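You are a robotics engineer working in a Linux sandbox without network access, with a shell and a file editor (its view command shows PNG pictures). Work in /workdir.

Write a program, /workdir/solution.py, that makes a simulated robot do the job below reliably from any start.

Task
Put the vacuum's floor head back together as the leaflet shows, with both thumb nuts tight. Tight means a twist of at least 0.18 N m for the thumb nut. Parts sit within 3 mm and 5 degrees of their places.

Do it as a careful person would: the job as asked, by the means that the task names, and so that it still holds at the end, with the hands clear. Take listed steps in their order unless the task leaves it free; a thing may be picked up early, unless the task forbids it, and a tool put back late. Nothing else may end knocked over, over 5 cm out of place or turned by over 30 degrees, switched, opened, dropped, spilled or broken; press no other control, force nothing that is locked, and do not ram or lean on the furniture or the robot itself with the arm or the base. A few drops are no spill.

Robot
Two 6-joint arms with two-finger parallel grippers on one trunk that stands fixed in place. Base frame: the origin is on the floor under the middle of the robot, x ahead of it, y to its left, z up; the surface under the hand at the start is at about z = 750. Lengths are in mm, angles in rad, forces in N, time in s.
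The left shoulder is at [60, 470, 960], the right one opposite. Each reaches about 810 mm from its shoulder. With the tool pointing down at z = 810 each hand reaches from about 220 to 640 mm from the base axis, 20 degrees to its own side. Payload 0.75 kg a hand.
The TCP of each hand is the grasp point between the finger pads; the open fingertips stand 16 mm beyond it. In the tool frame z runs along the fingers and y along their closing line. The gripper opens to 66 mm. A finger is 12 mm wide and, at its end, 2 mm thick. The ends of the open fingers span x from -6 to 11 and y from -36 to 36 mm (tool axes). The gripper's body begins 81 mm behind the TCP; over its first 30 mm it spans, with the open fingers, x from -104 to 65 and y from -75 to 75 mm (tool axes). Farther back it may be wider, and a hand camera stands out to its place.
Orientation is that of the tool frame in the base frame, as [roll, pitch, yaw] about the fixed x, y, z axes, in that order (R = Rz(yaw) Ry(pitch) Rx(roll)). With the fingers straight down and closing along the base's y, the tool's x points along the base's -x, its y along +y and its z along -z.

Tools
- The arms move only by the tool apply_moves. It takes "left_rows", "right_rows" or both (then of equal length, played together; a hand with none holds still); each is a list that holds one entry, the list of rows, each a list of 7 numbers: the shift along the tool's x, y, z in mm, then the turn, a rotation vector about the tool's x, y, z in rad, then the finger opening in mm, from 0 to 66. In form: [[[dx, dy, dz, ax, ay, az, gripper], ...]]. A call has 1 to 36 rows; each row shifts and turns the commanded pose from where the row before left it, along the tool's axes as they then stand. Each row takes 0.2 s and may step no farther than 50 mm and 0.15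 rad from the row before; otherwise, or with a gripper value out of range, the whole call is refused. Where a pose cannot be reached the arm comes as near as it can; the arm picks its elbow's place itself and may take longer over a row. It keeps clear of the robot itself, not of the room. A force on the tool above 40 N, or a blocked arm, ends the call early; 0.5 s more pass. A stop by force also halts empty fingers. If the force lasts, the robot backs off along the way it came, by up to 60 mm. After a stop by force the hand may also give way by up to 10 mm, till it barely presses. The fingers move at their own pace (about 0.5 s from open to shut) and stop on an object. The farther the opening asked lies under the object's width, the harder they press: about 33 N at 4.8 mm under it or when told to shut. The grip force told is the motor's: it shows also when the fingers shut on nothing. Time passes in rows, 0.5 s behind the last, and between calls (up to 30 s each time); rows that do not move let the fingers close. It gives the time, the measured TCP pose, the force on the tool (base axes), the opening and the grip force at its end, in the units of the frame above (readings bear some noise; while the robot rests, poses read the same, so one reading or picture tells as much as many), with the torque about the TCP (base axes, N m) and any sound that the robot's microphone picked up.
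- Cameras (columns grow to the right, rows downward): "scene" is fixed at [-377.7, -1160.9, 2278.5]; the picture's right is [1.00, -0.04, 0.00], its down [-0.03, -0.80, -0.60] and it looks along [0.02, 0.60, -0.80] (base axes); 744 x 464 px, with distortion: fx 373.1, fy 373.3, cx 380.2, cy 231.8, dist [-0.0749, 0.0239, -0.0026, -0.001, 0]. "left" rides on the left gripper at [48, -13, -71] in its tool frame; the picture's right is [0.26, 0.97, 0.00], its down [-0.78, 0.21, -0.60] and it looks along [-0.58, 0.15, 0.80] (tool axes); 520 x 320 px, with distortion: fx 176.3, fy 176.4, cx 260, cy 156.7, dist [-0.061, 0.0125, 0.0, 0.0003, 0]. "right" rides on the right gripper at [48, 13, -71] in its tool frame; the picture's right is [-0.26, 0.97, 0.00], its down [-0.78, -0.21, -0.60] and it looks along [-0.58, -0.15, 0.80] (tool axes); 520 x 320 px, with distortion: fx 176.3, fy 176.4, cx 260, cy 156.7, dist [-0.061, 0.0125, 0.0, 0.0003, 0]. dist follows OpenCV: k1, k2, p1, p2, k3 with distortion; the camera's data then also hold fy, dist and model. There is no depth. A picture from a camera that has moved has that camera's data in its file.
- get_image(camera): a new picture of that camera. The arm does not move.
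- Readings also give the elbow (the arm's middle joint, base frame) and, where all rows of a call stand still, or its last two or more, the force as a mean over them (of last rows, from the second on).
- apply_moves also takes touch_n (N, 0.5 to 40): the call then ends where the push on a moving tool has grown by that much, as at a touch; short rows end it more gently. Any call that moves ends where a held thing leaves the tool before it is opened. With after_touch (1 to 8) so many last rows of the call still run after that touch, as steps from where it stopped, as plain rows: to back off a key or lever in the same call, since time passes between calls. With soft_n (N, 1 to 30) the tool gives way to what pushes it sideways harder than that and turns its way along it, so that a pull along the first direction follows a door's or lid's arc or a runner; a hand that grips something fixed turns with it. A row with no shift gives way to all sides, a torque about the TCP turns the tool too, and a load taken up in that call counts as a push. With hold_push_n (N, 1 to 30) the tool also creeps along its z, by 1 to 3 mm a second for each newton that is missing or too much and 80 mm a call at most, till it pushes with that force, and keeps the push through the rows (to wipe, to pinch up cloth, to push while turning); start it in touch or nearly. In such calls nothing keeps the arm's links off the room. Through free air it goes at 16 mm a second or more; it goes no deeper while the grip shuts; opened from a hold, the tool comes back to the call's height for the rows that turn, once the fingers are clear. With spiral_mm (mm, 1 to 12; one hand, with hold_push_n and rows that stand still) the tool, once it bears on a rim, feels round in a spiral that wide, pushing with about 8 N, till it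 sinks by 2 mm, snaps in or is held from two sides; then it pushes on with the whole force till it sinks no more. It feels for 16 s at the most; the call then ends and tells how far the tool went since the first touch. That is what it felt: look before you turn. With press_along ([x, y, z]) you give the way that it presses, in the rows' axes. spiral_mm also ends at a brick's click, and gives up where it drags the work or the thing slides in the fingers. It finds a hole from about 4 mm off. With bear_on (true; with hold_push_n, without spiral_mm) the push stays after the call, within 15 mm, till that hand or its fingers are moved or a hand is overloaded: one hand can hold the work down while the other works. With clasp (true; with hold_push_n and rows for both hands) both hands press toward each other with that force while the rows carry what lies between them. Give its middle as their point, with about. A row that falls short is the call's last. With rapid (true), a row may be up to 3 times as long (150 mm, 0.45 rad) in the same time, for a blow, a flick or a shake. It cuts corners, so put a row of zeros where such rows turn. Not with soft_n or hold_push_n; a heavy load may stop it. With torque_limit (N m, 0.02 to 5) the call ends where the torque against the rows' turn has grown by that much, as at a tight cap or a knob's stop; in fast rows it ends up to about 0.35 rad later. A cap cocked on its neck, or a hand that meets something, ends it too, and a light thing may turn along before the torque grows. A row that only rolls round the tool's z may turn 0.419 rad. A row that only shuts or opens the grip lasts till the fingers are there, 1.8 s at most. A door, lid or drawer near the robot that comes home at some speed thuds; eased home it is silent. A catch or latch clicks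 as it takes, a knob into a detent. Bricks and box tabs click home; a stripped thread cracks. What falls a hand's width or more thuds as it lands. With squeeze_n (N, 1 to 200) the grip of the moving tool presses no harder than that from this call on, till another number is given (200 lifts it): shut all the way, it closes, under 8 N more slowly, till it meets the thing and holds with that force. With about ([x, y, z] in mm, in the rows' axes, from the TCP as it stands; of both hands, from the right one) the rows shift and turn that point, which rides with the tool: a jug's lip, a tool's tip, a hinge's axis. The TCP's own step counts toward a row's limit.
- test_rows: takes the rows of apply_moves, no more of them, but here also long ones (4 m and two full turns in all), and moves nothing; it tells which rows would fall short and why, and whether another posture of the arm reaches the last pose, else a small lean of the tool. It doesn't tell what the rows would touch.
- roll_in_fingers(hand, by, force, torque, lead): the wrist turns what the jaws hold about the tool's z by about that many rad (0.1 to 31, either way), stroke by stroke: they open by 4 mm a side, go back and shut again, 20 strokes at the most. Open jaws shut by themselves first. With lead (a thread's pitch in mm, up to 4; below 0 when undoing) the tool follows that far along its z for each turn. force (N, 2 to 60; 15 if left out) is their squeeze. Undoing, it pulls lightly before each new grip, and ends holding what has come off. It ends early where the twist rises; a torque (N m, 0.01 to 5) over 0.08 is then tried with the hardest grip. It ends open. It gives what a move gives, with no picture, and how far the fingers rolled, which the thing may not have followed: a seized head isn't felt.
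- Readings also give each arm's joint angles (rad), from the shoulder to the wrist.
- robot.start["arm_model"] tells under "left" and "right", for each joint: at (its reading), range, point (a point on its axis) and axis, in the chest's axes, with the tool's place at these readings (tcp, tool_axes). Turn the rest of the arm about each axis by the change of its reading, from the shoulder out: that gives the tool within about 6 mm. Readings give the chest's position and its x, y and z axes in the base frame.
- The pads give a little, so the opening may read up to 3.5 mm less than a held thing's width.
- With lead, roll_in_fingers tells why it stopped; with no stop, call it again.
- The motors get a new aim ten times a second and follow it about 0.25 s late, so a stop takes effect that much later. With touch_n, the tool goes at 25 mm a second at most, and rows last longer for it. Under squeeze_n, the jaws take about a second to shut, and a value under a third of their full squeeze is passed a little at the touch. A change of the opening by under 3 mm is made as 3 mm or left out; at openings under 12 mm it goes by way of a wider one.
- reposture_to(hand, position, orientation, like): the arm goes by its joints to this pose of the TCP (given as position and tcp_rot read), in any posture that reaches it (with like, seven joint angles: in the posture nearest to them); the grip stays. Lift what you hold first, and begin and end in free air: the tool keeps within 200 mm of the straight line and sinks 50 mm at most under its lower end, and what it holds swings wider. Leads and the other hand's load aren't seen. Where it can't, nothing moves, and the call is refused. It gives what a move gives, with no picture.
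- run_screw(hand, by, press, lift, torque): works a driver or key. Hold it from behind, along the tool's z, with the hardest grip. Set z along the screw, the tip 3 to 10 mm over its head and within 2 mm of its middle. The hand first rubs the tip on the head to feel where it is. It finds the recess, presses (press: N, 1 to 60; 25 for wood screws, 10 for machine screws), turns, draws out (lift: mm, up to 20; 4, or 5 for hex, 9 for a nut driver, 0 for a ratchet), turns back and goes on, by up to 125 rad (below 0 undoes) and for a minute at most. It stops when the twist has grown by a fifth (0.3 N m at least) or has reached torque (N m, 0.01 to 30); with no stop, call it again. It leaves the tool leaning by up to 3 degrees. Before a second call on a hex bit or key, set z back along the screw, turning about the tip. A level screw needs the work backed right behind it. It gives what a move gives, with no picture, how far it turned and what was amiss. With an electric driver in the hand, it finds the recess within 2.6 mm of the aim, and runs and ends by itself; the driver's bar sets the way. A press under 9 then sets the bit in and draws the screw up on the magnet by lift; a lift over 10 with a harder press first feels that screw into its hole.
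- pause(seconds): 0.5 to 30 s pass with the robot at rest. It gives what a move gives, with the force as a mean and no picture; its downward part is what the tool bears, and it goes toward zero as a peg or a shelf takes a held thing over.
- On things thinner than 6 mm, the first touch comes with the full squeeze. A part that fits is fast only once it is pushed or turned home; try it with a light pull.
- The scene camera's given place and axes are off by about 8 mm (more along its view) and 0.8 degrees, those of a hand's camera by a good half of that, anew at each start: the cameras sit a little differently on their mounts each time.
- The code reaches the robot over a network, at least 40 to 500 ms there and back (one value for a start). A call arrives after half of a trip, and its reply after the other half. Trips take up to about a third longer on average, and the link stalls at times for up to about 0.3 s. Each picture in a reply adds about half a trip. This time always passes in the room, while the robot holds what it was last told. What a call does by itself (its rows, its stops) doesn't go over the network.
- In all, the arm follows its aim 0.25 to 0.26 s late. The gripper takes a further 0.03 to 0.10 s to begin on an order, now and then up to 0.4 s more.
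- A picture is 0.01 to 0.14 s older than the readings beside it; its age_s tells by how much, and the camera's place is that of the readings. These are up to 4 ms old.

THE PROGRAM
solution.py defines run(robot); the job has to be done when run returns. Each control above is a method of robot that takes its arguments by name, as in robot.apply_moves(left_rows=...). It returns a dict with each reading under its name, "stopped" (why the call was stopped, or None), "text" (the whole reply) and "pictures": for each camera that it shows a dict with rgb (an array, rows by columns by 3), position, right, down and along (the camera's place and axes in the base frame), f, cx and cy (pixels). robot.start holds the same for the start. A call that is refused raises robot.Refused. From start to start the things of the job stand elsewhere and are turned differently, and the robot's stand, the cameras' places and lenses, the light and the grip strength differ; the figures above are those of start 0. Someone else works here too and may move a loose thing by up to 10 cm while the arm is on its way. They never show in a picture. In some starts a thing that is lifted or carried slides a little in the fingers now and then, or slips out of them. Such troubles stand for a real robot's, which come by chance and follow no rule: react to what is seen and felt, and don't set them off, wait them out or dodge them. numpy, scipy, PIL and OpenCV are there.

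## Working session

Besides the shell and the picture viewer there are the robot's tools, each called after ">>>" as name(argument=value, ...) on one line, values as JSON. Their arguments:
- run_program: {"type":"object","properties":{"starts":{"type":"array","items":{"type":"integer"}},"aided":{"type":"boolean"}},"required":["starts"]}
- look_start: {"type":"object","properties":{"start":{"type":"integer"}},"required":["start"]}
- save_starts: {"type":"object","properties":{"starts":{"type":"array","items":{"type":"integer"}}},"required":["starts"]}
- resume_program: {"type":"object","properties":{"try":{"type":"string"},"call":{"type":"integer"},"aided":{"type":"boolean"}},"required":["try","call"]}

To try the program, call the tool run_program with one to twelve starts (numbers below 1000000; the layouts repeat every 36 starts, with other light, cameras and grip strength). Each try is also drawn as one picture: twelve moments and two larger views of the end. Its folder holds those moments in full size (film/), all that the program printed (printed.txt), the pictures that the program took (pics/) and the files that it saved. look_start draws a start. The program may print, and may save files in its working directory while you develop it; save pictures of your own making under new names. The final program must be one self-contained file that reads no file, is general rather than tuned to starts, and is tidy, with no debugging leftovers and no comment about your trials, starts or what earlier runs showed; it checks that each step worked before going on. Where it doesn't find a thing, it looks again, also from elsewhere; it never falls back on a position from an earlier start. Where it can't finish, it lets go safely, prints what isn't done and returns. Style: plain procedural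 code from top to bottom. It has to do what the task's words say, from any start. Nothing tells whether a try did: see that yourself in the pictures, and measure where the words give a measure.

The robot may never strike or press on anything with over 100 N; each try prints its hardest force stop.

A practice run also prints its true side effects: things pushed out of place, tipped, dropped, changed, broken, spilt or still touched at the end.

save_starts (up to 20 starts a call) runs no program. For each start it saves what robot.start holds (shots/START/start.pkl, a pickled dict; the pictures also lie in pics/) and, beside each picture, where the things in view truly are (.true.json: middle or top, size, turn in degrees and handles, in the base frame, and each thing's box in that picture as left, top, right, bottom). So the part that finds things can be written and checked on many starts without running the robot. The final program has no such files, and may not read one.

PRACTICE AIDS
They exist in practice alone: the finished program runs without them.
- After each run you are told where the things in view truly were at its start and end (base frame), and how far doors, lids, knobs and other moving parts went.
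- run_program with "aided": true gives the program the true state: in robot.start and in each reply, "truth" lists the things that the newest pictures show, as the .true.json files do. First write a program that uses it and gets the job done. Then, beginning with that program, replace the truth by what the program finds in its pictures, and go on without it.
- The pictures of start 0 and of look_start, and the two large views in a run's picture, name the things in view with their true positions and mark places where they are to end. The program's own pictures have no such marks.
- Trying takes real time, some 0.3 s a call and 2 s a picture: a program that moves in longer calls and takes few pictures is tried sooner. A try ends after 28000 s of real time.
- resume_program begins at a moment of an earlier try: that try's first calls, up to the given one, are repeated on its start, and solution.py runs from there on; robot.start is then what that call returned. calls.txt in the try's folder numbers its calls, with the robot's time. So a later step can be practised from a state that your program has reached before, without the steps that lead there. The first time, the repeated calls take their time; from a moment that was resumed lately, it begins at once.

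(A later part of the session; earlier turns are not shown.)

View /workdir/pics/a.png

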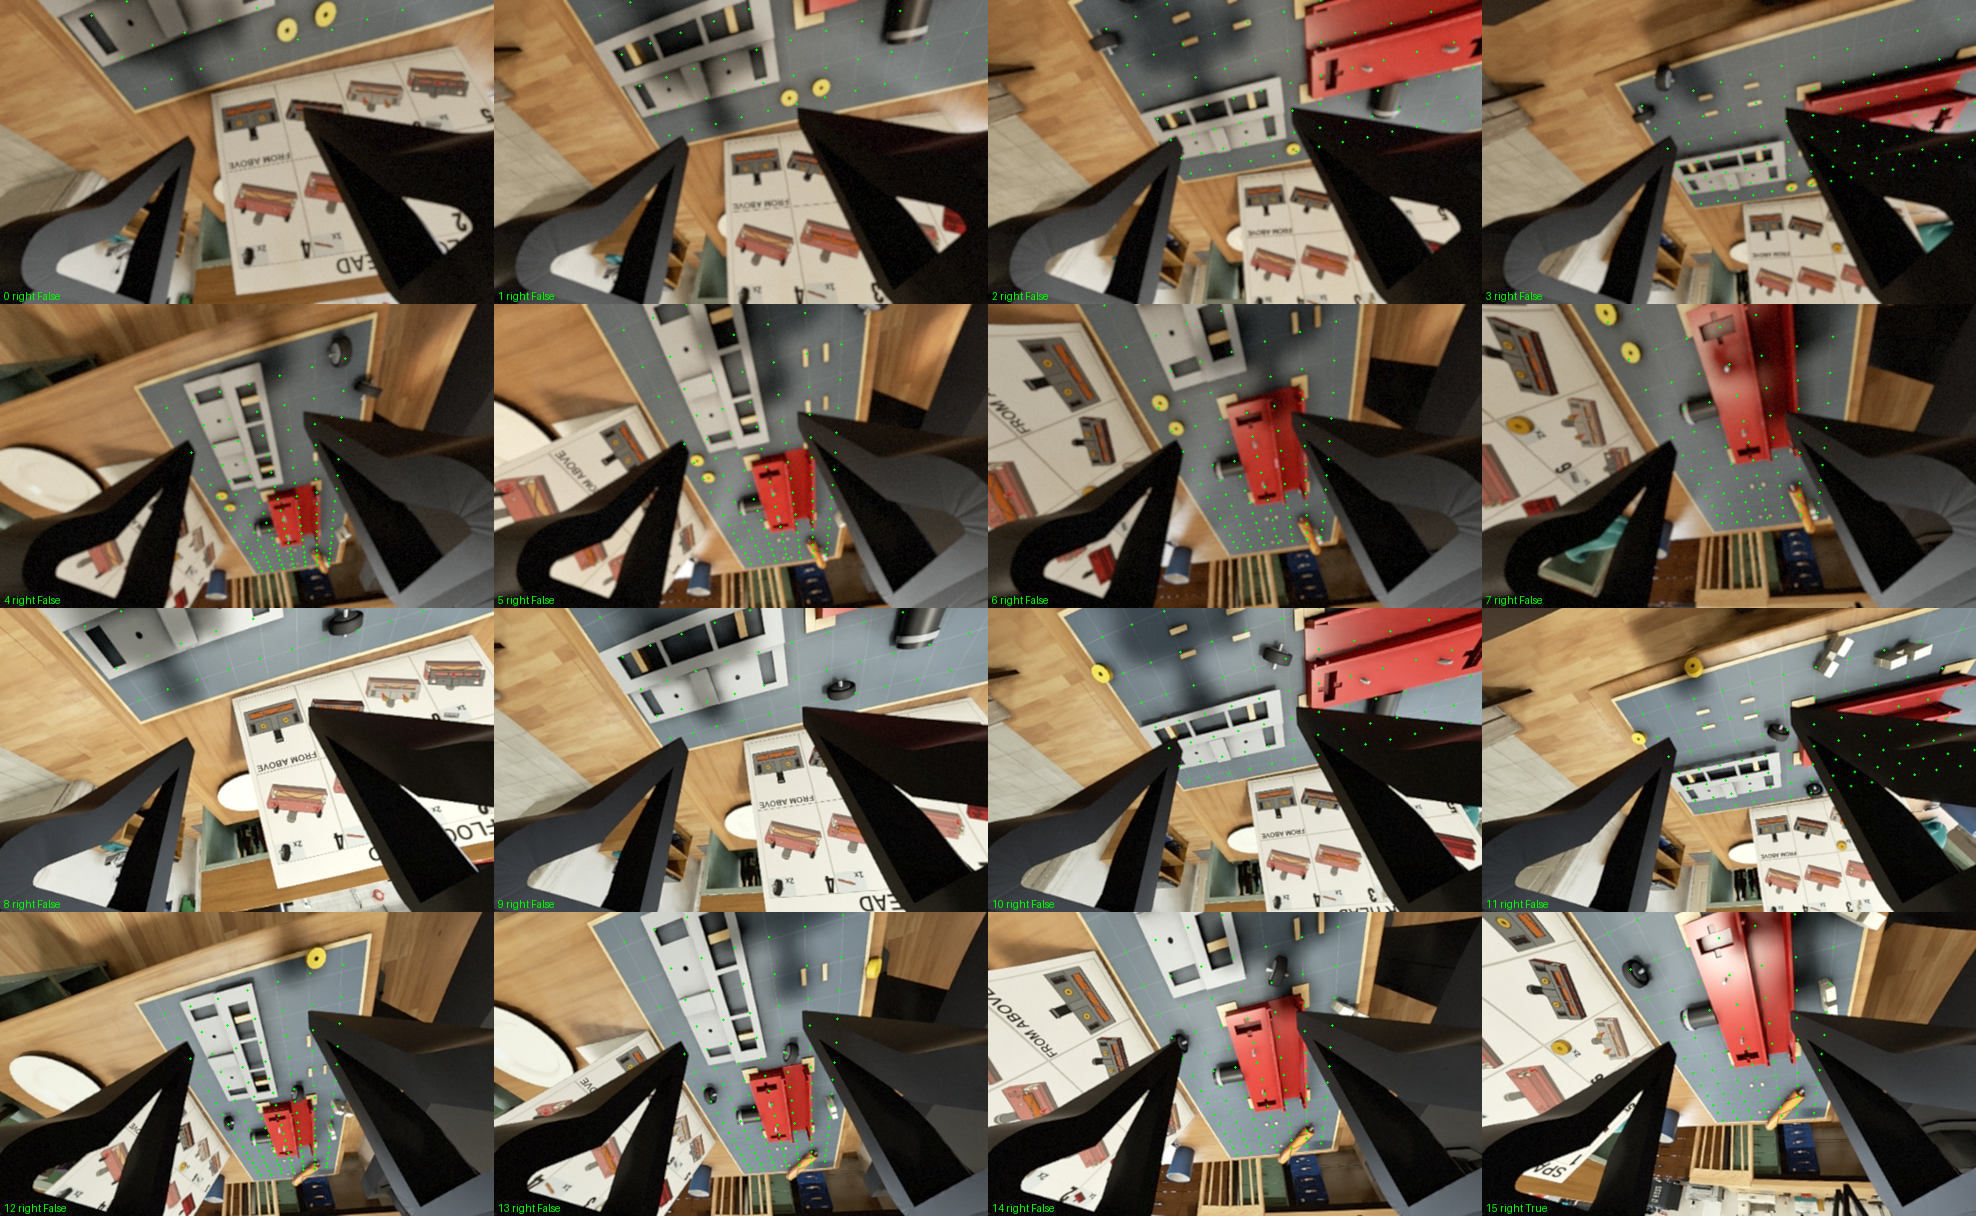

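```bash
cd /workdir; wc -l src/*.py; cat src/a_geom.py src/b_move.py
```

```text
  166 src/a_geom.py
  163 src/b_move.py
  270 src/c_cam.py
  170 src/d_model.py
   67 src/e_find.py
  169 src/g_plan.py
  291 src/h_hand.py
   54 src/hook.py
   95 src/i_board.py
 1445 total
"""Puts the vacuum's floor head together: bearing blocks, brush roller, wheels, sole plate, thumb nuts.

All places are in the board's frame: its origin is the middle of the mat, x points away from the
robot, z up. The hand cameras find themselves from the mat's printed grid, which also calibrates
the arms. Parts are found by colour and measured by fitting their edges. Lengths are in mm.
"""
from types import SimpleNamespace

import cv2
import numpy as np
from scipy.optimize import least_squares
from scipy.spatial import ConvexHull, cKDTree
from scipy.spatial.transform import Rotation

S = SimpleNamespace()  # what the program knows as it runs
HANDS = ("left", "right")
SIDE = {"left": 1, "right": -1}
OTHER = {"left": "right", "right": "left"}
X, Y, Z = np.eye(3)


class Trouble(Exception):
    """A step cannot be finished."""


# ---------------------------------------------------------------- poses (4 x 4 matrices)

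def turn(vector):
    return cv2.Rodrigues(np.array(vector, float))[0]


def turn_of(R):
    return Rotation.from_matrix(R[:3, :3]).as_rotvec()


def pose(place=(0, 0, 0), R=np.eye(3)):
    T = np.eye(4)
    T[:3, :3], T[:3, 3] = R[:3, :3], place
    return T


def flat(x, y, z=0, yaw=0):
    return pose((x, y, z), turn(yaw * Z))


def inv(T):
    return pose(-T[:3, :3].T @ T[:3, 3], T[:3, :3].T)


def carry(T, points):
    return np.asarray(points, float) @ T[:3, :3].T + T[:3, 3]


def nudge(T, step):
    """T shifted by step[:3] and turned about its own origin by step[3:], in the outer axes."""
    return pose(T[:3, 3] + step[:3], turn(step[3:]) @ T[:3, :3])


def gap(A, B):
    """The step that nudges A onto B."""
    return np.r_[B[:3, 3] - A[:3, 3], turn_of(B[:3, :3] @ A[:3, :3].T)]


def shifted(T, by):
    return pose(T[:3, 3] + by, T)


def backed(T, by):
    """T drawn back along its own z."""
    return shifted(T, -by * T[:3, 2])


def norm(v):
    return np.linalg.norm(v, axis=-1)


def unit(v):
    return v / np.maximum(norm(v), 1e-9)[..., None]


def wrap(angle, period=2 * np.pi):
    return (angle + period / 2) % period - period / 2


def heading(v):
    return np.arctan2(v[1], v[0])


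# ---------------------------------------------------------------- the arms

SHOULDER = {hand: np.array([60., 470 * SIDE[hand], 960]) for hand in HANDS}
UPPER_ARM, FOREARM, WRIST = np.array([59.55, 0, 300]), 300., 199.75
TIP = pose((3.5, 0, 16))  # the middle between the fingertips, in the tool's frame
DOWN = np.diag([-1., 1, -1])
LOWEST = np.array([-2.6, -1.6, .36, -1.9, .25, -3.0])
HIGHEST = np.array([2.6, 1.17, 2.9, 1.9, 2.15, 3.0])
FRICTION = np.array([4.3, 12.5, 7.5, 2.5, 2.5, 4.5]) / 1000  # by how much a moving joint trails its command
STIFFNESS = np.array([73, 265, 230, 50, 100, 20]) * 1000  # N mm for each rad


def forward(hand, q):
    """The TCP's pose in the base frame at the joint angles q."""
    waist = turn(q[0] * Z)
    forearm = waist @ turn((q[1] + q[2] - np.pi / 2) * Y)
    wrist = SHOULDER[hand] + waist @ turn(q[1] * Y) @ UPPER_ARM + FOREARM * forearm[:, 0]
    R = forearm @ turn(q[3] * X) @ turn(q[4] * Y) @ turn(q[5] * X) @ turn(np.pi / 2 * Y)
    return pose(wrist + WRIST * R[:, 2], R)


def backward(hand, T):
    """The joint angles for a pose of the TCP in the base frame; a stretched arm beyond its reach."""
    d = T[:3, 3] - WRIST * T[:3, 2] - SHOULDER[hand]
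    upper, crank = norm(UPPER_ARM), np.arctan2(UPPER_ARM[0], UPPER_ARM[2])
    span = min(norm(d), upper + FOREARM - 1e-3)
    waist = heading(d)
    shoulder = (np.arctan2(norm(d[:2]), d[2]) - crank
                - np.arccos((upper ** 2 + span ** 2 - FOREARM ** 2) / (2 * upper * span)))
    elbow = np.pi + crank - np.arccos((upper ** 2 + FOREARM ** 2 - span ** 2) / (2 * upper * FOREARM))
    M = (turn(waist * Z) @ turn((shoulder + elbow - np.pi / 2) * Y)).T @ T[:3, :3] @ turn(-np.pi / 2 * Y)
    return np.array([waist, shoulder, elbow, np.arctan2(M[1, 0], -M[2, 0]),
                     np.arccos(np.clip(M[0, 0], -1, 1)), np.arctan2(M[0, 1], M[0, 2])])


# S.cal holds the board's x, y, z and yaw in the base frame, then for each hand the errors of its
# six joint readings and of its camera's mount. S.cov is the covariance of all these.
OFFSETS = {"left": slice(4, 10), "right": slice(16, 22)}
MOUNT = {"left": slice(10, 16), "right": slice(22, 28)}


def tip_at(hand, q=None, cal=None):
    """Where the fingertips truly are over the board when the joints read q."""
    q, cal = S.q[hand] if q is None else q, S.cal if cal is None else cal
    return inv(flat(*cal[:4])) @ forward(hand, q + cal[OFFSETS[hand]]) @ TIP


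def joints_for(hand, T):
    return backward(hand, flat(*S.cal[:4]) @ T @ inv(TIP)) - S.cal[OFFSETS[hand]]


def reaches(hand, *poses):
    angles = np.array([joints_for(hand, T) for T in poses])
    both = np.r_[angles, angles + S.cal[OFFSETS[hand]]]
    return bool(np.all(both > LOWEST) and np.all(both < HIGHEST))


def strain(hand, T):
    """How awkward a pose is for the arm: 0 at ease, more with a stretched elbow or a wound-up wrist."""
    q = joints_for(hand, T)
    return 8 * max(0, .8 - q[2]) + .1 * abs(q[5]) + 4 * max(0, abs(q[5]) - 2.5) + 4 * max(0, .5 - q[4])


def mount(hand, cal=None):
    """The camera's pose in the frame of the fingertips."""
    return nudge(S.mount[hand], (S.cal if cal is None else cal)[MOUNT[hand]])


def downward(place, yaw=0., lean=(0, 0, 0)):
    """A pose of the fingertips; at yaw 0 they close along y and the camera is on the robot's side."""
    return pose(place, turn(lean) @ turn(yaw * Z) @ DOWN)


def outward(hand, place):
    """The axis about which the tool leans so that its tips reach farther toward place."""
    return np.cross(unit((place - carry(inv(flat(*S.cal[:4])), SHOULDER[hand])) * [1, 1, 0]), Z)


# ---------------------------------------------------------------- moving

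def read(reply):
    S.reply = reply
    for hand in HANDS:
        R = Rotation.from_euler("xyz", reply[hand + "_tcp_rot"]).as_matrix()
        S.q[hand] = backward(hand, pose(reply[hand + "_position"], R))
        S.width[hand] = reply[hand + "_grip_width"]


def send(hand, steps, **options):
    """Plays steps in the tool's axes, a row each; gives why they were cut short, or None."""
    rows = [[*map(float, step), float(S.grip[hand])] for step in steps]
    for first in range(0, len(rows), 36):
        reply = S.robot.apply_moves(**{hand + "_rows": [rows[first:first + 36]]}, **options)
        read(reply)
        if reply["stopped"] or "out of reach" in reply["text"]:
            S.aim[hand] = S.q[hand].copy()
            return reply["stopped"] or "out of reach"
    return None


def play(hand, aims, rest=2, **options):
    """Commands the joint angles in aims, a row each."""
    poses = [forward(hand, q) for q in [S.aim[hand], *aims]]
    steps = [inv(A) @ B for A, B in zip(poses, poses[1:])] + [np.eye(4)] * rest
    stopped = send(hand, [np.r_[T[:3, 3], turn_of(T)] for T in steps], **options)
    if stopped:
        raise Trouble(f"the {hand} arm was stopped: {stopped}")
    S.aim[hand] = aims[-1] if len(aims) else S.aim[hand]


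def roll(hand, angle, step=.4, **options):
    """Turns the last joint alone to that angle; gives why it was cut short, or None."""
    by = angle - S.q[hand][5]
    count = int(abs(by) / step) + 1
    stopped = send(hand, [[0, 0, 0, 0, 0, by / count]] * count + [[0] * 6] * 2, **options)
    if not stopped:
        lead = np.r_[(S.aim[hand] - S.q[hand])[:5], by]
        S.aim[hand] = S.q[hand] + np.clip(lead, -FRICTION, FRICTION)
    return stopped


def line(hand, q0, q1, speed):
    """Joint angles, a row apart, that take the wrist along a straight line, easing in and out."""
    A, B = forward(hand, q0), forward(hand, q1)
    wrists = [T[:3, 3] - WRIST * T[:3, 2] for T in (A, B)]
    length = max(norm(B[:3, 3] - A[:3, 3]), norm(wrists[1] - wrists[0]))
    count = int(max(length / (speed * .2), np.abs(q1 - q0).sum() / .4, norm(gap(A, B)[3:]) / .08,
                    abs(q1[5] - q0[5]) / .07)) + 1
    path = []
    for t in np.arange(1, count + 1) / count:
        t -= .4 * np.sin(2 * np.pi * t) / (2 * np.pi)
        axis = unit(A[:3, 2] + t * (B[:3, 2] - A[:3, 2]))
        across = unit(np.cross(axis, A[:3, 0] if abs(axis @ A[:3, 0]) < .9 else A[:3, 1]))
        R = np.c_[across, np.cross(axis, across), axis]
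        q = backward(hand, pose(wrists[0] + t * (wrists[1] - wrists[0]) + WRIST * axis, R))
        path.append(np.r_[q[:5], q0[5] + t * (q1[5] - q0[5])])
    return path


def follow(hand, path, free=True, **options):
    """Takes the joints along path, leading each one by its friction in the way that it moves."""
    lead, at, aims = S.aim[hand] - S.q[hand], S.q[hand], []
    for q in path:
        moves = np.abs(q - at) > .0008
        lead, at = np.where(moves, FRICTION * np.sign(q - at), lead), np.where(moves, q, at)
        aims.append(at + lead)
    play(hand, aims, **options)
    if free:
        S.aim[hand] = S.q[hand] + lead


def glide(hand, *poses, speed=140, **options):
    """Moves the fingertips through the poses in straight lines."""
    if not reaches(hand, poses[-1]):
        raise Trouble(f"the {hand} arm cannot reach far enough")
    path = [S.q[hand]]
    for T in poses:
        path += line(hand, path[-1], joints_for(hand, T), speed)
    follow(hand, path[1:], **options)


def slopes(hand, q):
    """How the fingertips shift and turn with each joint."""
    return np.array([gap(tip_at(hand, q), tip_at(hand, q + 1e-4 * e)) / 1e-4 for e in np.eye(6)])


def creep(hand, place, height_matters=.3):
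    """One small shift of the command, chosen so that the joints' friction leaves the tips at place."""
    q, now, lead = S.q[hand], tip_at(hand), S.aim[hand] - S.q[hand]
    J = slopes(hand, q)
    wanted, best = place - now[:3, 3], place - now[:3, 3]
    for spacing in (1, .2):
        shifts = best + spacing * np.mgrid[-8:9, -8:9, -8:9].reshape(3, -1).T
        pull = lead + shifts @ np.linalg.inv(J)[:3]
        motion = (pull - np.clip(pull, -FRICTION, FRICTION)) @ J
        best = shifts[np.argmin((((motion[:, :3] - wanted) * [1, 1, height_matters]) ** 2).sum(1)
                                + (25 * norm(motion[:, 3:])) ** 2 + .004 * norm(shifts - wanted) ** 2)]
    start, shift = forward(hand, S.aim[hand]), turn(S.cal[3] * Z) @ best
    count = int(norm(shift) / 3) + 2
    play(hand, [backward(hand, shifted(start, shift * (i + 1) / count)) for i in range(count)], rest=1)
    moved = S.q[hand] - q
    S.aim[hand] = S.q[hand] + np.where(np.abs(moved) > .003, FRICTION * np.sign(moved),
                                       np.clip(S.aim[hand] - S.q[hand], -FRICTION, FRICTION))


def settle(hand, place, tolerance=.7, height_matters=.3):
    for _ in range(5):
        if norm((place - tip_at(hand)[:3, 3]) * [1, 1, height_matters]) < tolerance:
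            break
        creep(hand, place, height_matters)


def command(hand, aim, step=.012, rest=2):
    """Shifts the command evenly to the joint angles aim, wherever the arm itself gets."""
    count = int(np.abs(aim - S.aim[hand]).max() / step) + 1
    play(hand, list(np.linspace(S.aim[hand], aim, count + 1)[1:]), rest)


def relax(hand):
    """Takes the command back to where the arm is, so that it no longer presses."""
    command(hand, S.q[hand].copy())


def jaws(hand, width, **options):
    S.grip[hand] = width
    play(hand, [], rest=4, **options)
    return S.width[hand]


def raised(hand, T, height):
    """T lifted to at least that height, drawn in toward the shoulder as far as the reach needs."""
    T = shifted(T, Z * max(0, height - T[2, 3]))
    for _ in range(30):
        if reaches(hand, T):
            break
        T = shifted(T, 4 * np.cross(outward(hand, T[:3, 3]), Z))
    return T


def travel(hand, T, height=85):
    """Takes the fingertips to T over everything that stands on the board."""
    if S.out != hand:
        park(OTHER[hand])
        S.out = hand
    now = tip_at(hand)
    if norm(gap(now, T)[:2]) > 25 or norm(gap(now, T)[3:]) > .3:
        start = [raised(hand, now, height)] if now[2, 3] < height - 5 else []
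        glide(hand, *start, raised(hand, T, height) if T[2, 3] < height else T)
        if T[2, 3] >= height:
            return
    glide(hand, T, speed=80)


def park(hand):
    """Takes a hand out of the other's way, over its own end of the board."""
    now = tip_at(hand)
    T = inv(flat(*S.cal[:4])) @ downward((330, 400 * SIDE[hand], 960))
    if norm(gap(now, T)[:3]) > 40:
        glide(hand, raised(hand, now, 110), T)
```

```bash
cd /workdir; cat src/c_cam.py src/e_find.py
```

```text
# ---------------------------------------------------------------- the hand cameras

def project(view, points, cam=None):
    """The pixels at which points are seen."""
    cam = view.cam if cam is None else cam
    p = (points - cam[:3, 3]) @ cam[:3, :3]
    x, y = p[..., 0] / np.maximum(p[..., 2], .01), p[..., 1] / np.maximum(p[..., 2], .01)
    k, r2 = view.dist, np.minimum(x * x + y * y, 5)
    radial = 1 + r2 * (k[0] + r2 * (k[1] + r2 * k[4]))
    x, y = np.clip(x, -20, 20), np.clip(y, -20, 20)
    u = x * radial + 2 * k[2] * x * y + k[3] * (r2 + 2 * np.minimum(x * x, 5))
    v = y * radial + 2 * k[3] * x * y + k[2] * (r2 + 2 * np.minimum(y * y, 5))
    return np.stack([view.K[0, 2] + view.K[0, 0] * u, view.K[1, 2] + view.K[1, 1] * v], -1)


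def rays(view, pixels):
    """The directions of pixels in the camera's axes, with z = 1."""
    xy = cv2.undistortPointsIter(np.array(pixels, float).reshape(-1, 1, 2), view.K, view.dist,
                                 None, None, (3, 20, 1e-6)).reshape(-1, 2)
    return np.c_[xy, np.ones(len(xy))]


def sample(image, pixels, outside=None):
    """The image's values at any array of pixels."""
    row = np.asarray(pixels, np.float32).reshape(-1, 2)
    padded = np.r_[row, np.zeros((256 - len(row) % 256, 2), np.float32)].reshape(-1, 256, 2)
    border = dict(borderMode=cv2.BORDER_REPLICATE) if outside is None else dict(borderValue=outside)
    values = cv2.remap(image, padded, None, cv2.INTER_LINEAR, **border)
    return values.reshape(-1, *image.shape[2:])[:len(row)].reshape(*np.shape(pixels)[:-1], *image.shape[2:])


def outline(view, bodies, cam=None):
    """A picture that is 1 where any of the convex bodies, each given by its corners, is seen."""
    cam = view.cam if cam is None else cam
    image = np.zeros(view.rgb.shape[:2], np.uint8)
    for corners in bodies:
        i, j = np.triu_indices(len(corners), 1)
        t = np.linspace(0, 1, 9 if len(corners) < 30 else 3)[:, None, None]
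        points = (corners[i] + t * (corners[j] - corners[i])).reshape(-1, 3)
        points = points[(points - cam[:3, 3]) @ cam[:3, 2] > 3]
        if len(points):
            hull = cv2.convexHull(np.round(project(view, points, cam) * 8).astype(np.int32))
            cv2.fillConvexPoly(image, hull, 1, shift=3)
    return image


# One finger about the middle of its tip, y outward: a wedge and the knuckle below the camera.
FINGER = [np.array([(-4.5, 0, 0), (5, 0, 0), (-4.5, 2, 0), (5, 2, 0), (-29, 7, -66), (-29, 28, -66),
                    (16, 26, -56), (15, 5, -52), (16, 9, -91), (-24, 9, -91), (16, 30, -91)], float),
          np.array([(16 + 8.5 * np.cos(a), y, -67 + 8.5 * np.sin(a))
                    for a in np.arange(10) * np.pi / 5 for y in (7, 27)])]
# Its three straight edges against the background, each with a direction that leaves the finger.
FINGER_EDGES = [((5.1, 2.1, 0), (11.2, 15.5, -31), X, 14), ((-4.5, 0, 0), (-25.35, 5.7, -56), -X, 14),
                ((2.7, 0, 0), (-2.1, 0, 0), Z, 4)]


def fingers(width):
    return [(corners + [0, width / 2, 0]) * [1, side, 1] for side in (1, -1) for corners in FINGER]


def find_mount(hand, views):
    """Measures how the camera sits on its mount from the open fingers in its pictures."""
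    grey = cv2.GaussianBlur(np.mean([v.rgb.mean(2) for v in views], 0).astype(np.float32), (0, 0), .7)
    points, along, away = [], [], []
    for side in (1, -1):
        for a, b, out, count in FINGER_EDGES:
            a, b = [(np.array(p) + [0, S.width[hand] / 2, 0]) * [1, side, 1] for p in (a, b)]
            points += [a + t * (b - a) for t in np.linspace(.08, 1, count)]
            along, away = along + [unit(b - a)] * count, away + [out] * count
    points, view = np.array(points), views[0]

    def seen(error, shift=0):
        return project(view, points + shift, nudge(S.mount[hand], error))

    error = np.zeros(6)
    normal = unit((seen(error, .2 * np.array(along)) - seen(error))[:, ::-1] * [1, -1])
    normal *= np.sign(((seen(error, .2 * np.array(away)) - seen(error)) * normal).sum(1))[:, None]
    shifts = np.mgrid[-15:16, -15:16, -15:16].reshape(3, -1).T
    pixels, shade = seen(error, -shifts[:, None]), np.log(grey + 15)
    contrast = sample(shade, pixels + 1.5 * normal) - sample(shade, pixels - 1.5 * normal)
    error[:3] = shifts[np.clip(contrast, -.5, .7).mean(1).argmax()]
    spread = np.array([4, 4, 4, .006, .006, .006])
    for reach in (3, 2, 1.5):
        steps = np.arange(-reach - 1, reach + 1.01, .125)
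        profile = sample(grey, seen(error)[:, None] + steps[:, None] * normal[:, None])
        rise = profile[:, 16:] - profile[:, :-16]
        found = seen(error) + steps[8 + rise.argmax(1), None] * normal
        weight = np.clip(rise.max(1) / 15, 0, 1) / .4
        fit = least_squares(lambda e: np.r_[((seen(e) - found) * normal).sum(1) * weight, e / spread],
                            error, x_scale=spread, loss="cauchy")
        error = fit.x
    part = MOUNT[hand]
    S.cal[part], S.cov[part], S.cov[:, part] = error, 0, 0
    S.cov[part, part] = np.linalg.inv(fit.jac.T @ fit.jac + np.diag(spread ** -2.) / 2)


def grid_marks(view):
    """Points on thin light lines: their rays, and the normals of the planes in which the lines lie."""
    rgb = cv2.GaussianBlur(view.rgb, (0, 0), 1.1)
    g = np.log(rgb.mean(2) + 20)
    gx, gy = cv2.Sobel(g, -1, 1, 0, ksize=1) / 2, cv2.Sobel(g, -1, 0, 1, ksize=1) / 2
    xx, yy = cv2.Sobel(g, -1, 2, 0, ksize=1), cv2.Sobel(g, -1, 0, 2, ksize=1)
    xy = cv2.Sobel(g, -1, 1, 1, ksize=3) / 4
    ridge = np.hypot((xx - yy) / 2, xy) - (xx + yy) / 2
    angle = np.arctan2(2 * xy, xx - yy) / 2 + np.pi / 2
    off = (gx * np.cos(angle) + gy * np.sin(angle)) / np.maximum(ridge, 1e-6)
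    ok = (ridge > .003) & (np.abs(off) < .6) & (rgb[..., 2] > .75 * rgb[..., 0]) & (rgb.mean(2) > 18)
    ok &= view.mat > 0
    across = np.c_[np.cos(angle[ok]), np.sin(angle[ok])]
    p = np.argwhere(ok)[:, ::-1] + off[ok][:, None] * across
    one, two = sample(g, p + 4 * across), sample(g, p - 4 * across)
    height = sample(g, p) - (one + two) / 2
    ok = (np.abs(one - two) < .15) & (height > .01) & (height < .45)
    p, across = p[ok], across[ok]
    if len(p) < 30:
        return np.zeros((0, 3)), np.zeros((0, 3))
    distance, j = cKDTree(p).query(p, 24, distance_upper_bound=8)
    j = np.minimum(j, len(p) - 1)
    d = p[j] - p[:, None]
    mates = (np.isfinite(distance) & (np.abs((across[j] * across[:, None]).sum(2)) > .9)
             & (np.abs((d * across[:, None]).sum(2)) < 1 + .25 * np.minimum(distance, 8)))[..., None]
    count = mates.sum(1, keepdims=True)
    d = (d - (d * mates).sum(1, keepdims=True) / count) * mates
    spread, axes = np.linalg.eigh(np.einsum("nki,nkj->nij", d, d) / count)
    ok = (count.ravel() >= 10) & (spread[:, 0] < .12) & (spread[:, 1] > 10)
    if not ok.any():
        return np.zeros((0, 3)), np.zeros((0, 3))
    ray = rays(view, p[ok])
    return ray, unit(np.cross(ray, rays(view, p[ok] + axes[ok][:, :, 1])))


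def fit_grid(view, cam, rough):
    """The camera's pose by the 50 mm grid near the guess cam, its information matrix, and how many
    marks bear it out; or None."""
    ray, plane = grid_marks(view)
    place, R = cam[:3, 3].copy(), cam[:3, :3]
    steep = unit(ray) @ R[2] < -.35
    ray, plane = ray[steep], plane[steep]
    if len(ray) < 60:
        return None
    for scale in (.12, .08, .05, .04, .03, .02, .02) if rough else (None,):
        normal = plane @ R.T
        axis = (np.abs(normal[:, 1]) < np.abs(normal[:, 0])).astype(int)
        miss = (normal * np.eye(3)[axis]).sum(1)
        if scale:
            J = np.cross(normal, np.eye(3)[axis])
            JW = J.T / (1 + (miss / scale) ** 2) ** 2
            R = turn(-np.linalg.solve(JW @ J + .3 * np.eye(3), JW @ miss)) @ R
    ray, axis = ray[np.abs(miss) < .06], axis[np.abs(miss) < .06]
    along, across = np.eye(3)[axis], np.eye(3)[1 - axis]
    if rough:
        d = ray @ R.T
        slope, heights = -(d * across).sum(1) / d[:, 2], place[2] + np.arange(-45, 45, .5)
        waves = np.exp(2j * np.pi * heights[:, None] * slope / 50) / (1 + slope ** 2) @ across[:, :2]
        best = np.abs(waves).sum(1).argmax()
        place = np.r_[place[:2] + wrap(-np.angle(waves[best]) * 25 / np.pi - place[:2], 50), heights[best]]
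    floor = np.diag([.01] * 3 + [1000] * 3)
    for scale in (5, 3, 2, 1.5, 1, .7, .5, .5, .5):
        d = ray @ R.T
        hit = place - d * place[2] / d[:, 2:]
        normal = np.cross(hit - across * wrap(hit, 50) - place, along)
        size = norm((normal @ R)[:, :2]) / view.K[0, 0]
        miss = (normal * d).sum(1) / size
        J = np.c_[np.cross(d, along), np.cross(d, normal)] / size[:, None]
        JW = J.T / (1 + (miss / scale) ** 2) ** 2
        step = -np.linalg.solve(JW @ J + floor, JW @ miss)
        place, R = place + step[:3], turn(step[3:]) @ R
    good = (np.abs(miss) < .8).sum()
    return (pose(place, R), JW @ J + floor / 100, good) if good >= max(60, .45 * len(miss)) else None


def camera_at(hand, q, cal):
    return tip_at(hand, q, cal) @ mount(hand, cal)


def camera_slopes(hand, q, cal):
    """How the camera's pose changes with each number of the calibration."""
    cam, J = camera_at(hand, q, cal), np.zeros((6, len(cal)))
    for i in np.r_[0:4, OFFSETS[hand], MOUNT[hand]]:
        J[:, i] = gap(cam, camera_at(hand, q, cal + 1e-4 * np.eye(len(cal))[i])) / 1e-4
    return J


def learn(view, cam, information):
    """Updates the calibration (a Kalman filter) with one measured pose of a camera."""
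    noise = np.linalg.inv(information) + np.diag([.1 ** 2] * 3 + [.0004 ** 2] * 3)
    cal = S.cal
    for _ in range(3):
        J = camera_slopes(view.hand, view.q, cal)
        gain = S.cov @ J.T @ np.linalg.inv(J @ S.cov @ J.T + noise)
        cal = S.cal + gain @ (gap(camera_at(view.hand, view.q, cal), cam) + J @ (cal - S.cal))
    S.cal, S.cov = cal, S.cov - gain @ J @ S.cov
    S.cov = (S.cov + S.cov.T) / 2


def loosen_board(by):
    """Lets the calibration expect that the board has moved by about so much."""
    S.cov[:4, :4] += np.diag([by, by, 0, by / 400]) ** 2


def camera_of(picture):
    u, _, v = np.linalg.svd(np.array([picture["right"], picture["down"], picture["along"]]).T)
    return pose(picture["position"], u @ v)


def photograph(hand):
    picture = S.robot.get_image(camera=hand)["pictures"][hand]
    K = np.array([[picture["f"], 0, picture["cx"]], [0, picture.get("fy", picture["f"]), picture["cy"]], [0, 0, 1]])
    q = backward(hand, camera_of(picture) @ inv(TIP @ S.mount[hand]))
    return SimpleNamespace(hand=hand, q=q, K=K, dist=np.array(picture.get("dist", [0] * 5), float),
                           rgb=picture["rgb"].astype(np.float32), width=S.width[hand])


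def mask_fingers(view):
    covered = cv2.dilate(outline(view, fingers(view.width), mount(view.hand)), np.ones((5, 5), np.uint8))
    view.free = np.pad(1 - covered[3:-3, 3:-3], 3).astype(np.float32)
    view.smooth, view.mat = cv2.GaussianBlur(view.rgb, (0, 0), .6), view.free


def mask_parts(view):
    """Keeps the search for grid lines to the bare mat."""
    if S.held is not None and S.out == view.hand:
        S.held.T = tip_at(view.hand, view.q) @ S.held.grip
    covered = outline(view, [carry(part.T, SHAPES[part.kind].hull) for part in [S.housing, *S.parts]])
    view.mat = view.free * (1 - cv2.dilate(covered, np.ones((9, 9), np.uint8)))


def look(hand):
    """Takes a picture and finds where over the board the camera was."""
    view = photograph(hand)
    mask_fingers(view)
    joints, moved = OFFSETS[hand], np.minimum(np.abs(view.q - S.looked[hand]), .5)
    S.cov[joints, joints] += np.diag(.0005 ** 2 + (.002 * moved) ** 2)
    S.looked[hand] = view.q
    loosen_board(.15)
    view.cam, J = camera_at(hand, view.q, S.cal), camera_slopes(hand, view.q, S.cal)
    mask_parts(view)
    view.located = False
    sure = np.trace((J @ S.cov @ J.T)[:3, :3]) < 9
    blind = S.held is not None and S.held.kind == "plate"
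    for rough in () if blind else (False, True) if sure else (True,):
        found = fit_grid(view, view.cam, rough)
        if found is None:
            continue
        cam, information, marks = found
        miss = gap(view.cam, cam)
        odd = miss @ np.linalg.solve(J @ S.cov @ J.T + np.linalg.inv(information), miss) > 40
        firm = marks > 250 and np.trace(np.linalg.inv(information)[:3, :3]) < .3
        spy(view, rough, miss, marks, information, odd, firm)
        if firm or not (odd or rough):
            loosen_board(norm(miss[:2]) * odd)
            learn(view, cam, information)
            view.located = True
            break
    view.cam = camera_at(hand, view.q, S.cal)
    view.tip = view.cam @ inv(mount(hand))
    return view


def vantage(hand, place, distance, yaw=0., pixel_row=-.5, tilt=0.):
    """The pose from which the camera sees place over the fingertips, as steeply as the arm can."""
    eye = mount(hand) @ pose(distance * unit(np.array([0, pixel_row, 1])))
    for lean in np.radians(np.arange(0, 50, 4)):
        T = downward((0, 0, 0), yaw, (lean + tilt) * outward(hand, np.array(place, float)))
        T = shifted(T, place - (T @ eye)[:3, 3])
        if reaches(hand, T):
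            return T
    return None


# ---------------------------------------------------------------- finding the board

def likely_middles(view):
    """The grid's crossings at which the board's middle would best explain the red in a picture."""
    red = (view.rgb[..., 0] > 2 * view.rgb[..., 1:].max(2) + 10).astype(np.float32)
    points = np.mgrid[-130:71:5, -165:166:5, 33:34].reshape(3, -1).T
    inside = (np.abs(points[:, 0] + 30) < 60) & (np.abs(points[:, 1]) < 125)
    cells = 50 * np.mgrid[-4:5, -4:5, 0:1].reshape(3, -1).T
    pixels = project(view, points + cells[:, None])
    scores = sample(view.free * (3 * red - 1), pixels, 0) @ inside - sample(view.free * red, pixels, 0) @ ~inside
    return [cells[i] for i in np.argsort(-scores)[:5] if scores[i] > 50]


def find_board(hand, first_time=True):
    """Finds the grid, and by the red housing which of its crossings is the board's middle."""
    views, middle, side = [], np.zeros(3), SIDE[hand]
    S.grip[hand] = 66
    for y, yaw in ((100, 0), (170, -1.57), (110, -1.57), (140, -.8), (60, .4), (230, -1.57), (60, -1.2)):
        T = vantage(hand, middle + (-40, y * side, 0), 270, yaw * side)
        if T is None:
            continue
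        travel(hand, T)
        views.append(photograph(hand))
        if first_time:
            find_mount(hand, views)
        view = views[-1]
        mask_fingers(view)
        found = fit_grid(view, camera_at(hand, view.q, S.cal), rough=True)
        if found is None:
            continue
        view.cam = found[0]
        cells = likely_middles(view)
        fits = [fit("housing", flat(*cell[:2]), [view], [2.5, 1.5, .5, 0, 0, .01])[1:] for cell in cells]
        shares = [share * min(1, count / 250) for share, count in fits] + [0, 0]
        say("board", hand, cells[:3], fits)
        best, second = np.argsort(shares)[:-3:-1]
        if shares[best] > .5 and shares[best] > shares[second] + .08 and (len(views) > 1 or not first_time):
            learn(view, shifted(view.cam, -cells[best]), found[1])
            S.looked[hand] = view.q
            return
        middle = cells[0] if cells else middle
    raise Trouble("the board with the housing was not found")


def survey(hand):
    """Pictures of one hand's half of the board, from above."""
    side, views = SIDE[hand], []
    for x, y, yaw in ((170, 230, 0), (70, 230, 0), (-50, 230, 0), (-170, 230, 0),
                      (0, 420, -1.57), (0, 300, -1.57), (0, 170, -1.57), (0, 40, -1.57)):
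        T = vantage(hand, (x, y * side, 0), 290, yaw * side)
        if T is not None:
            travel(hand, T)
            views.append(look(hand))
    return views


def begin(robot):
    S.robot, S.out, S.held = robot, None, None
    S.housing, S.parts = SimpleNamespace(kind="housing", T=flat(-1.5, 0)), []
    S.q, S.width, S.grip = {}, {}, {hand: 66 for hand in HANDS}
    read(robot.start)
    S.aim, S.looked = dict(S.q), dict(S.q)
    S.mount = {hand: inv(forward(hand, S.q[hand]) @ TIP) @ camera_of(robot.start["pictures"][hand]) for hand in HANDS}
    S.cal = np.r_[520, 0, 759, np.zeros(25)]
    S.cov = np.diag(np.r_[150, 150, 2, .05, np.tile([.025] * 6 + [4] * 3 + [.006] * 3, 2)] ** 2)
```

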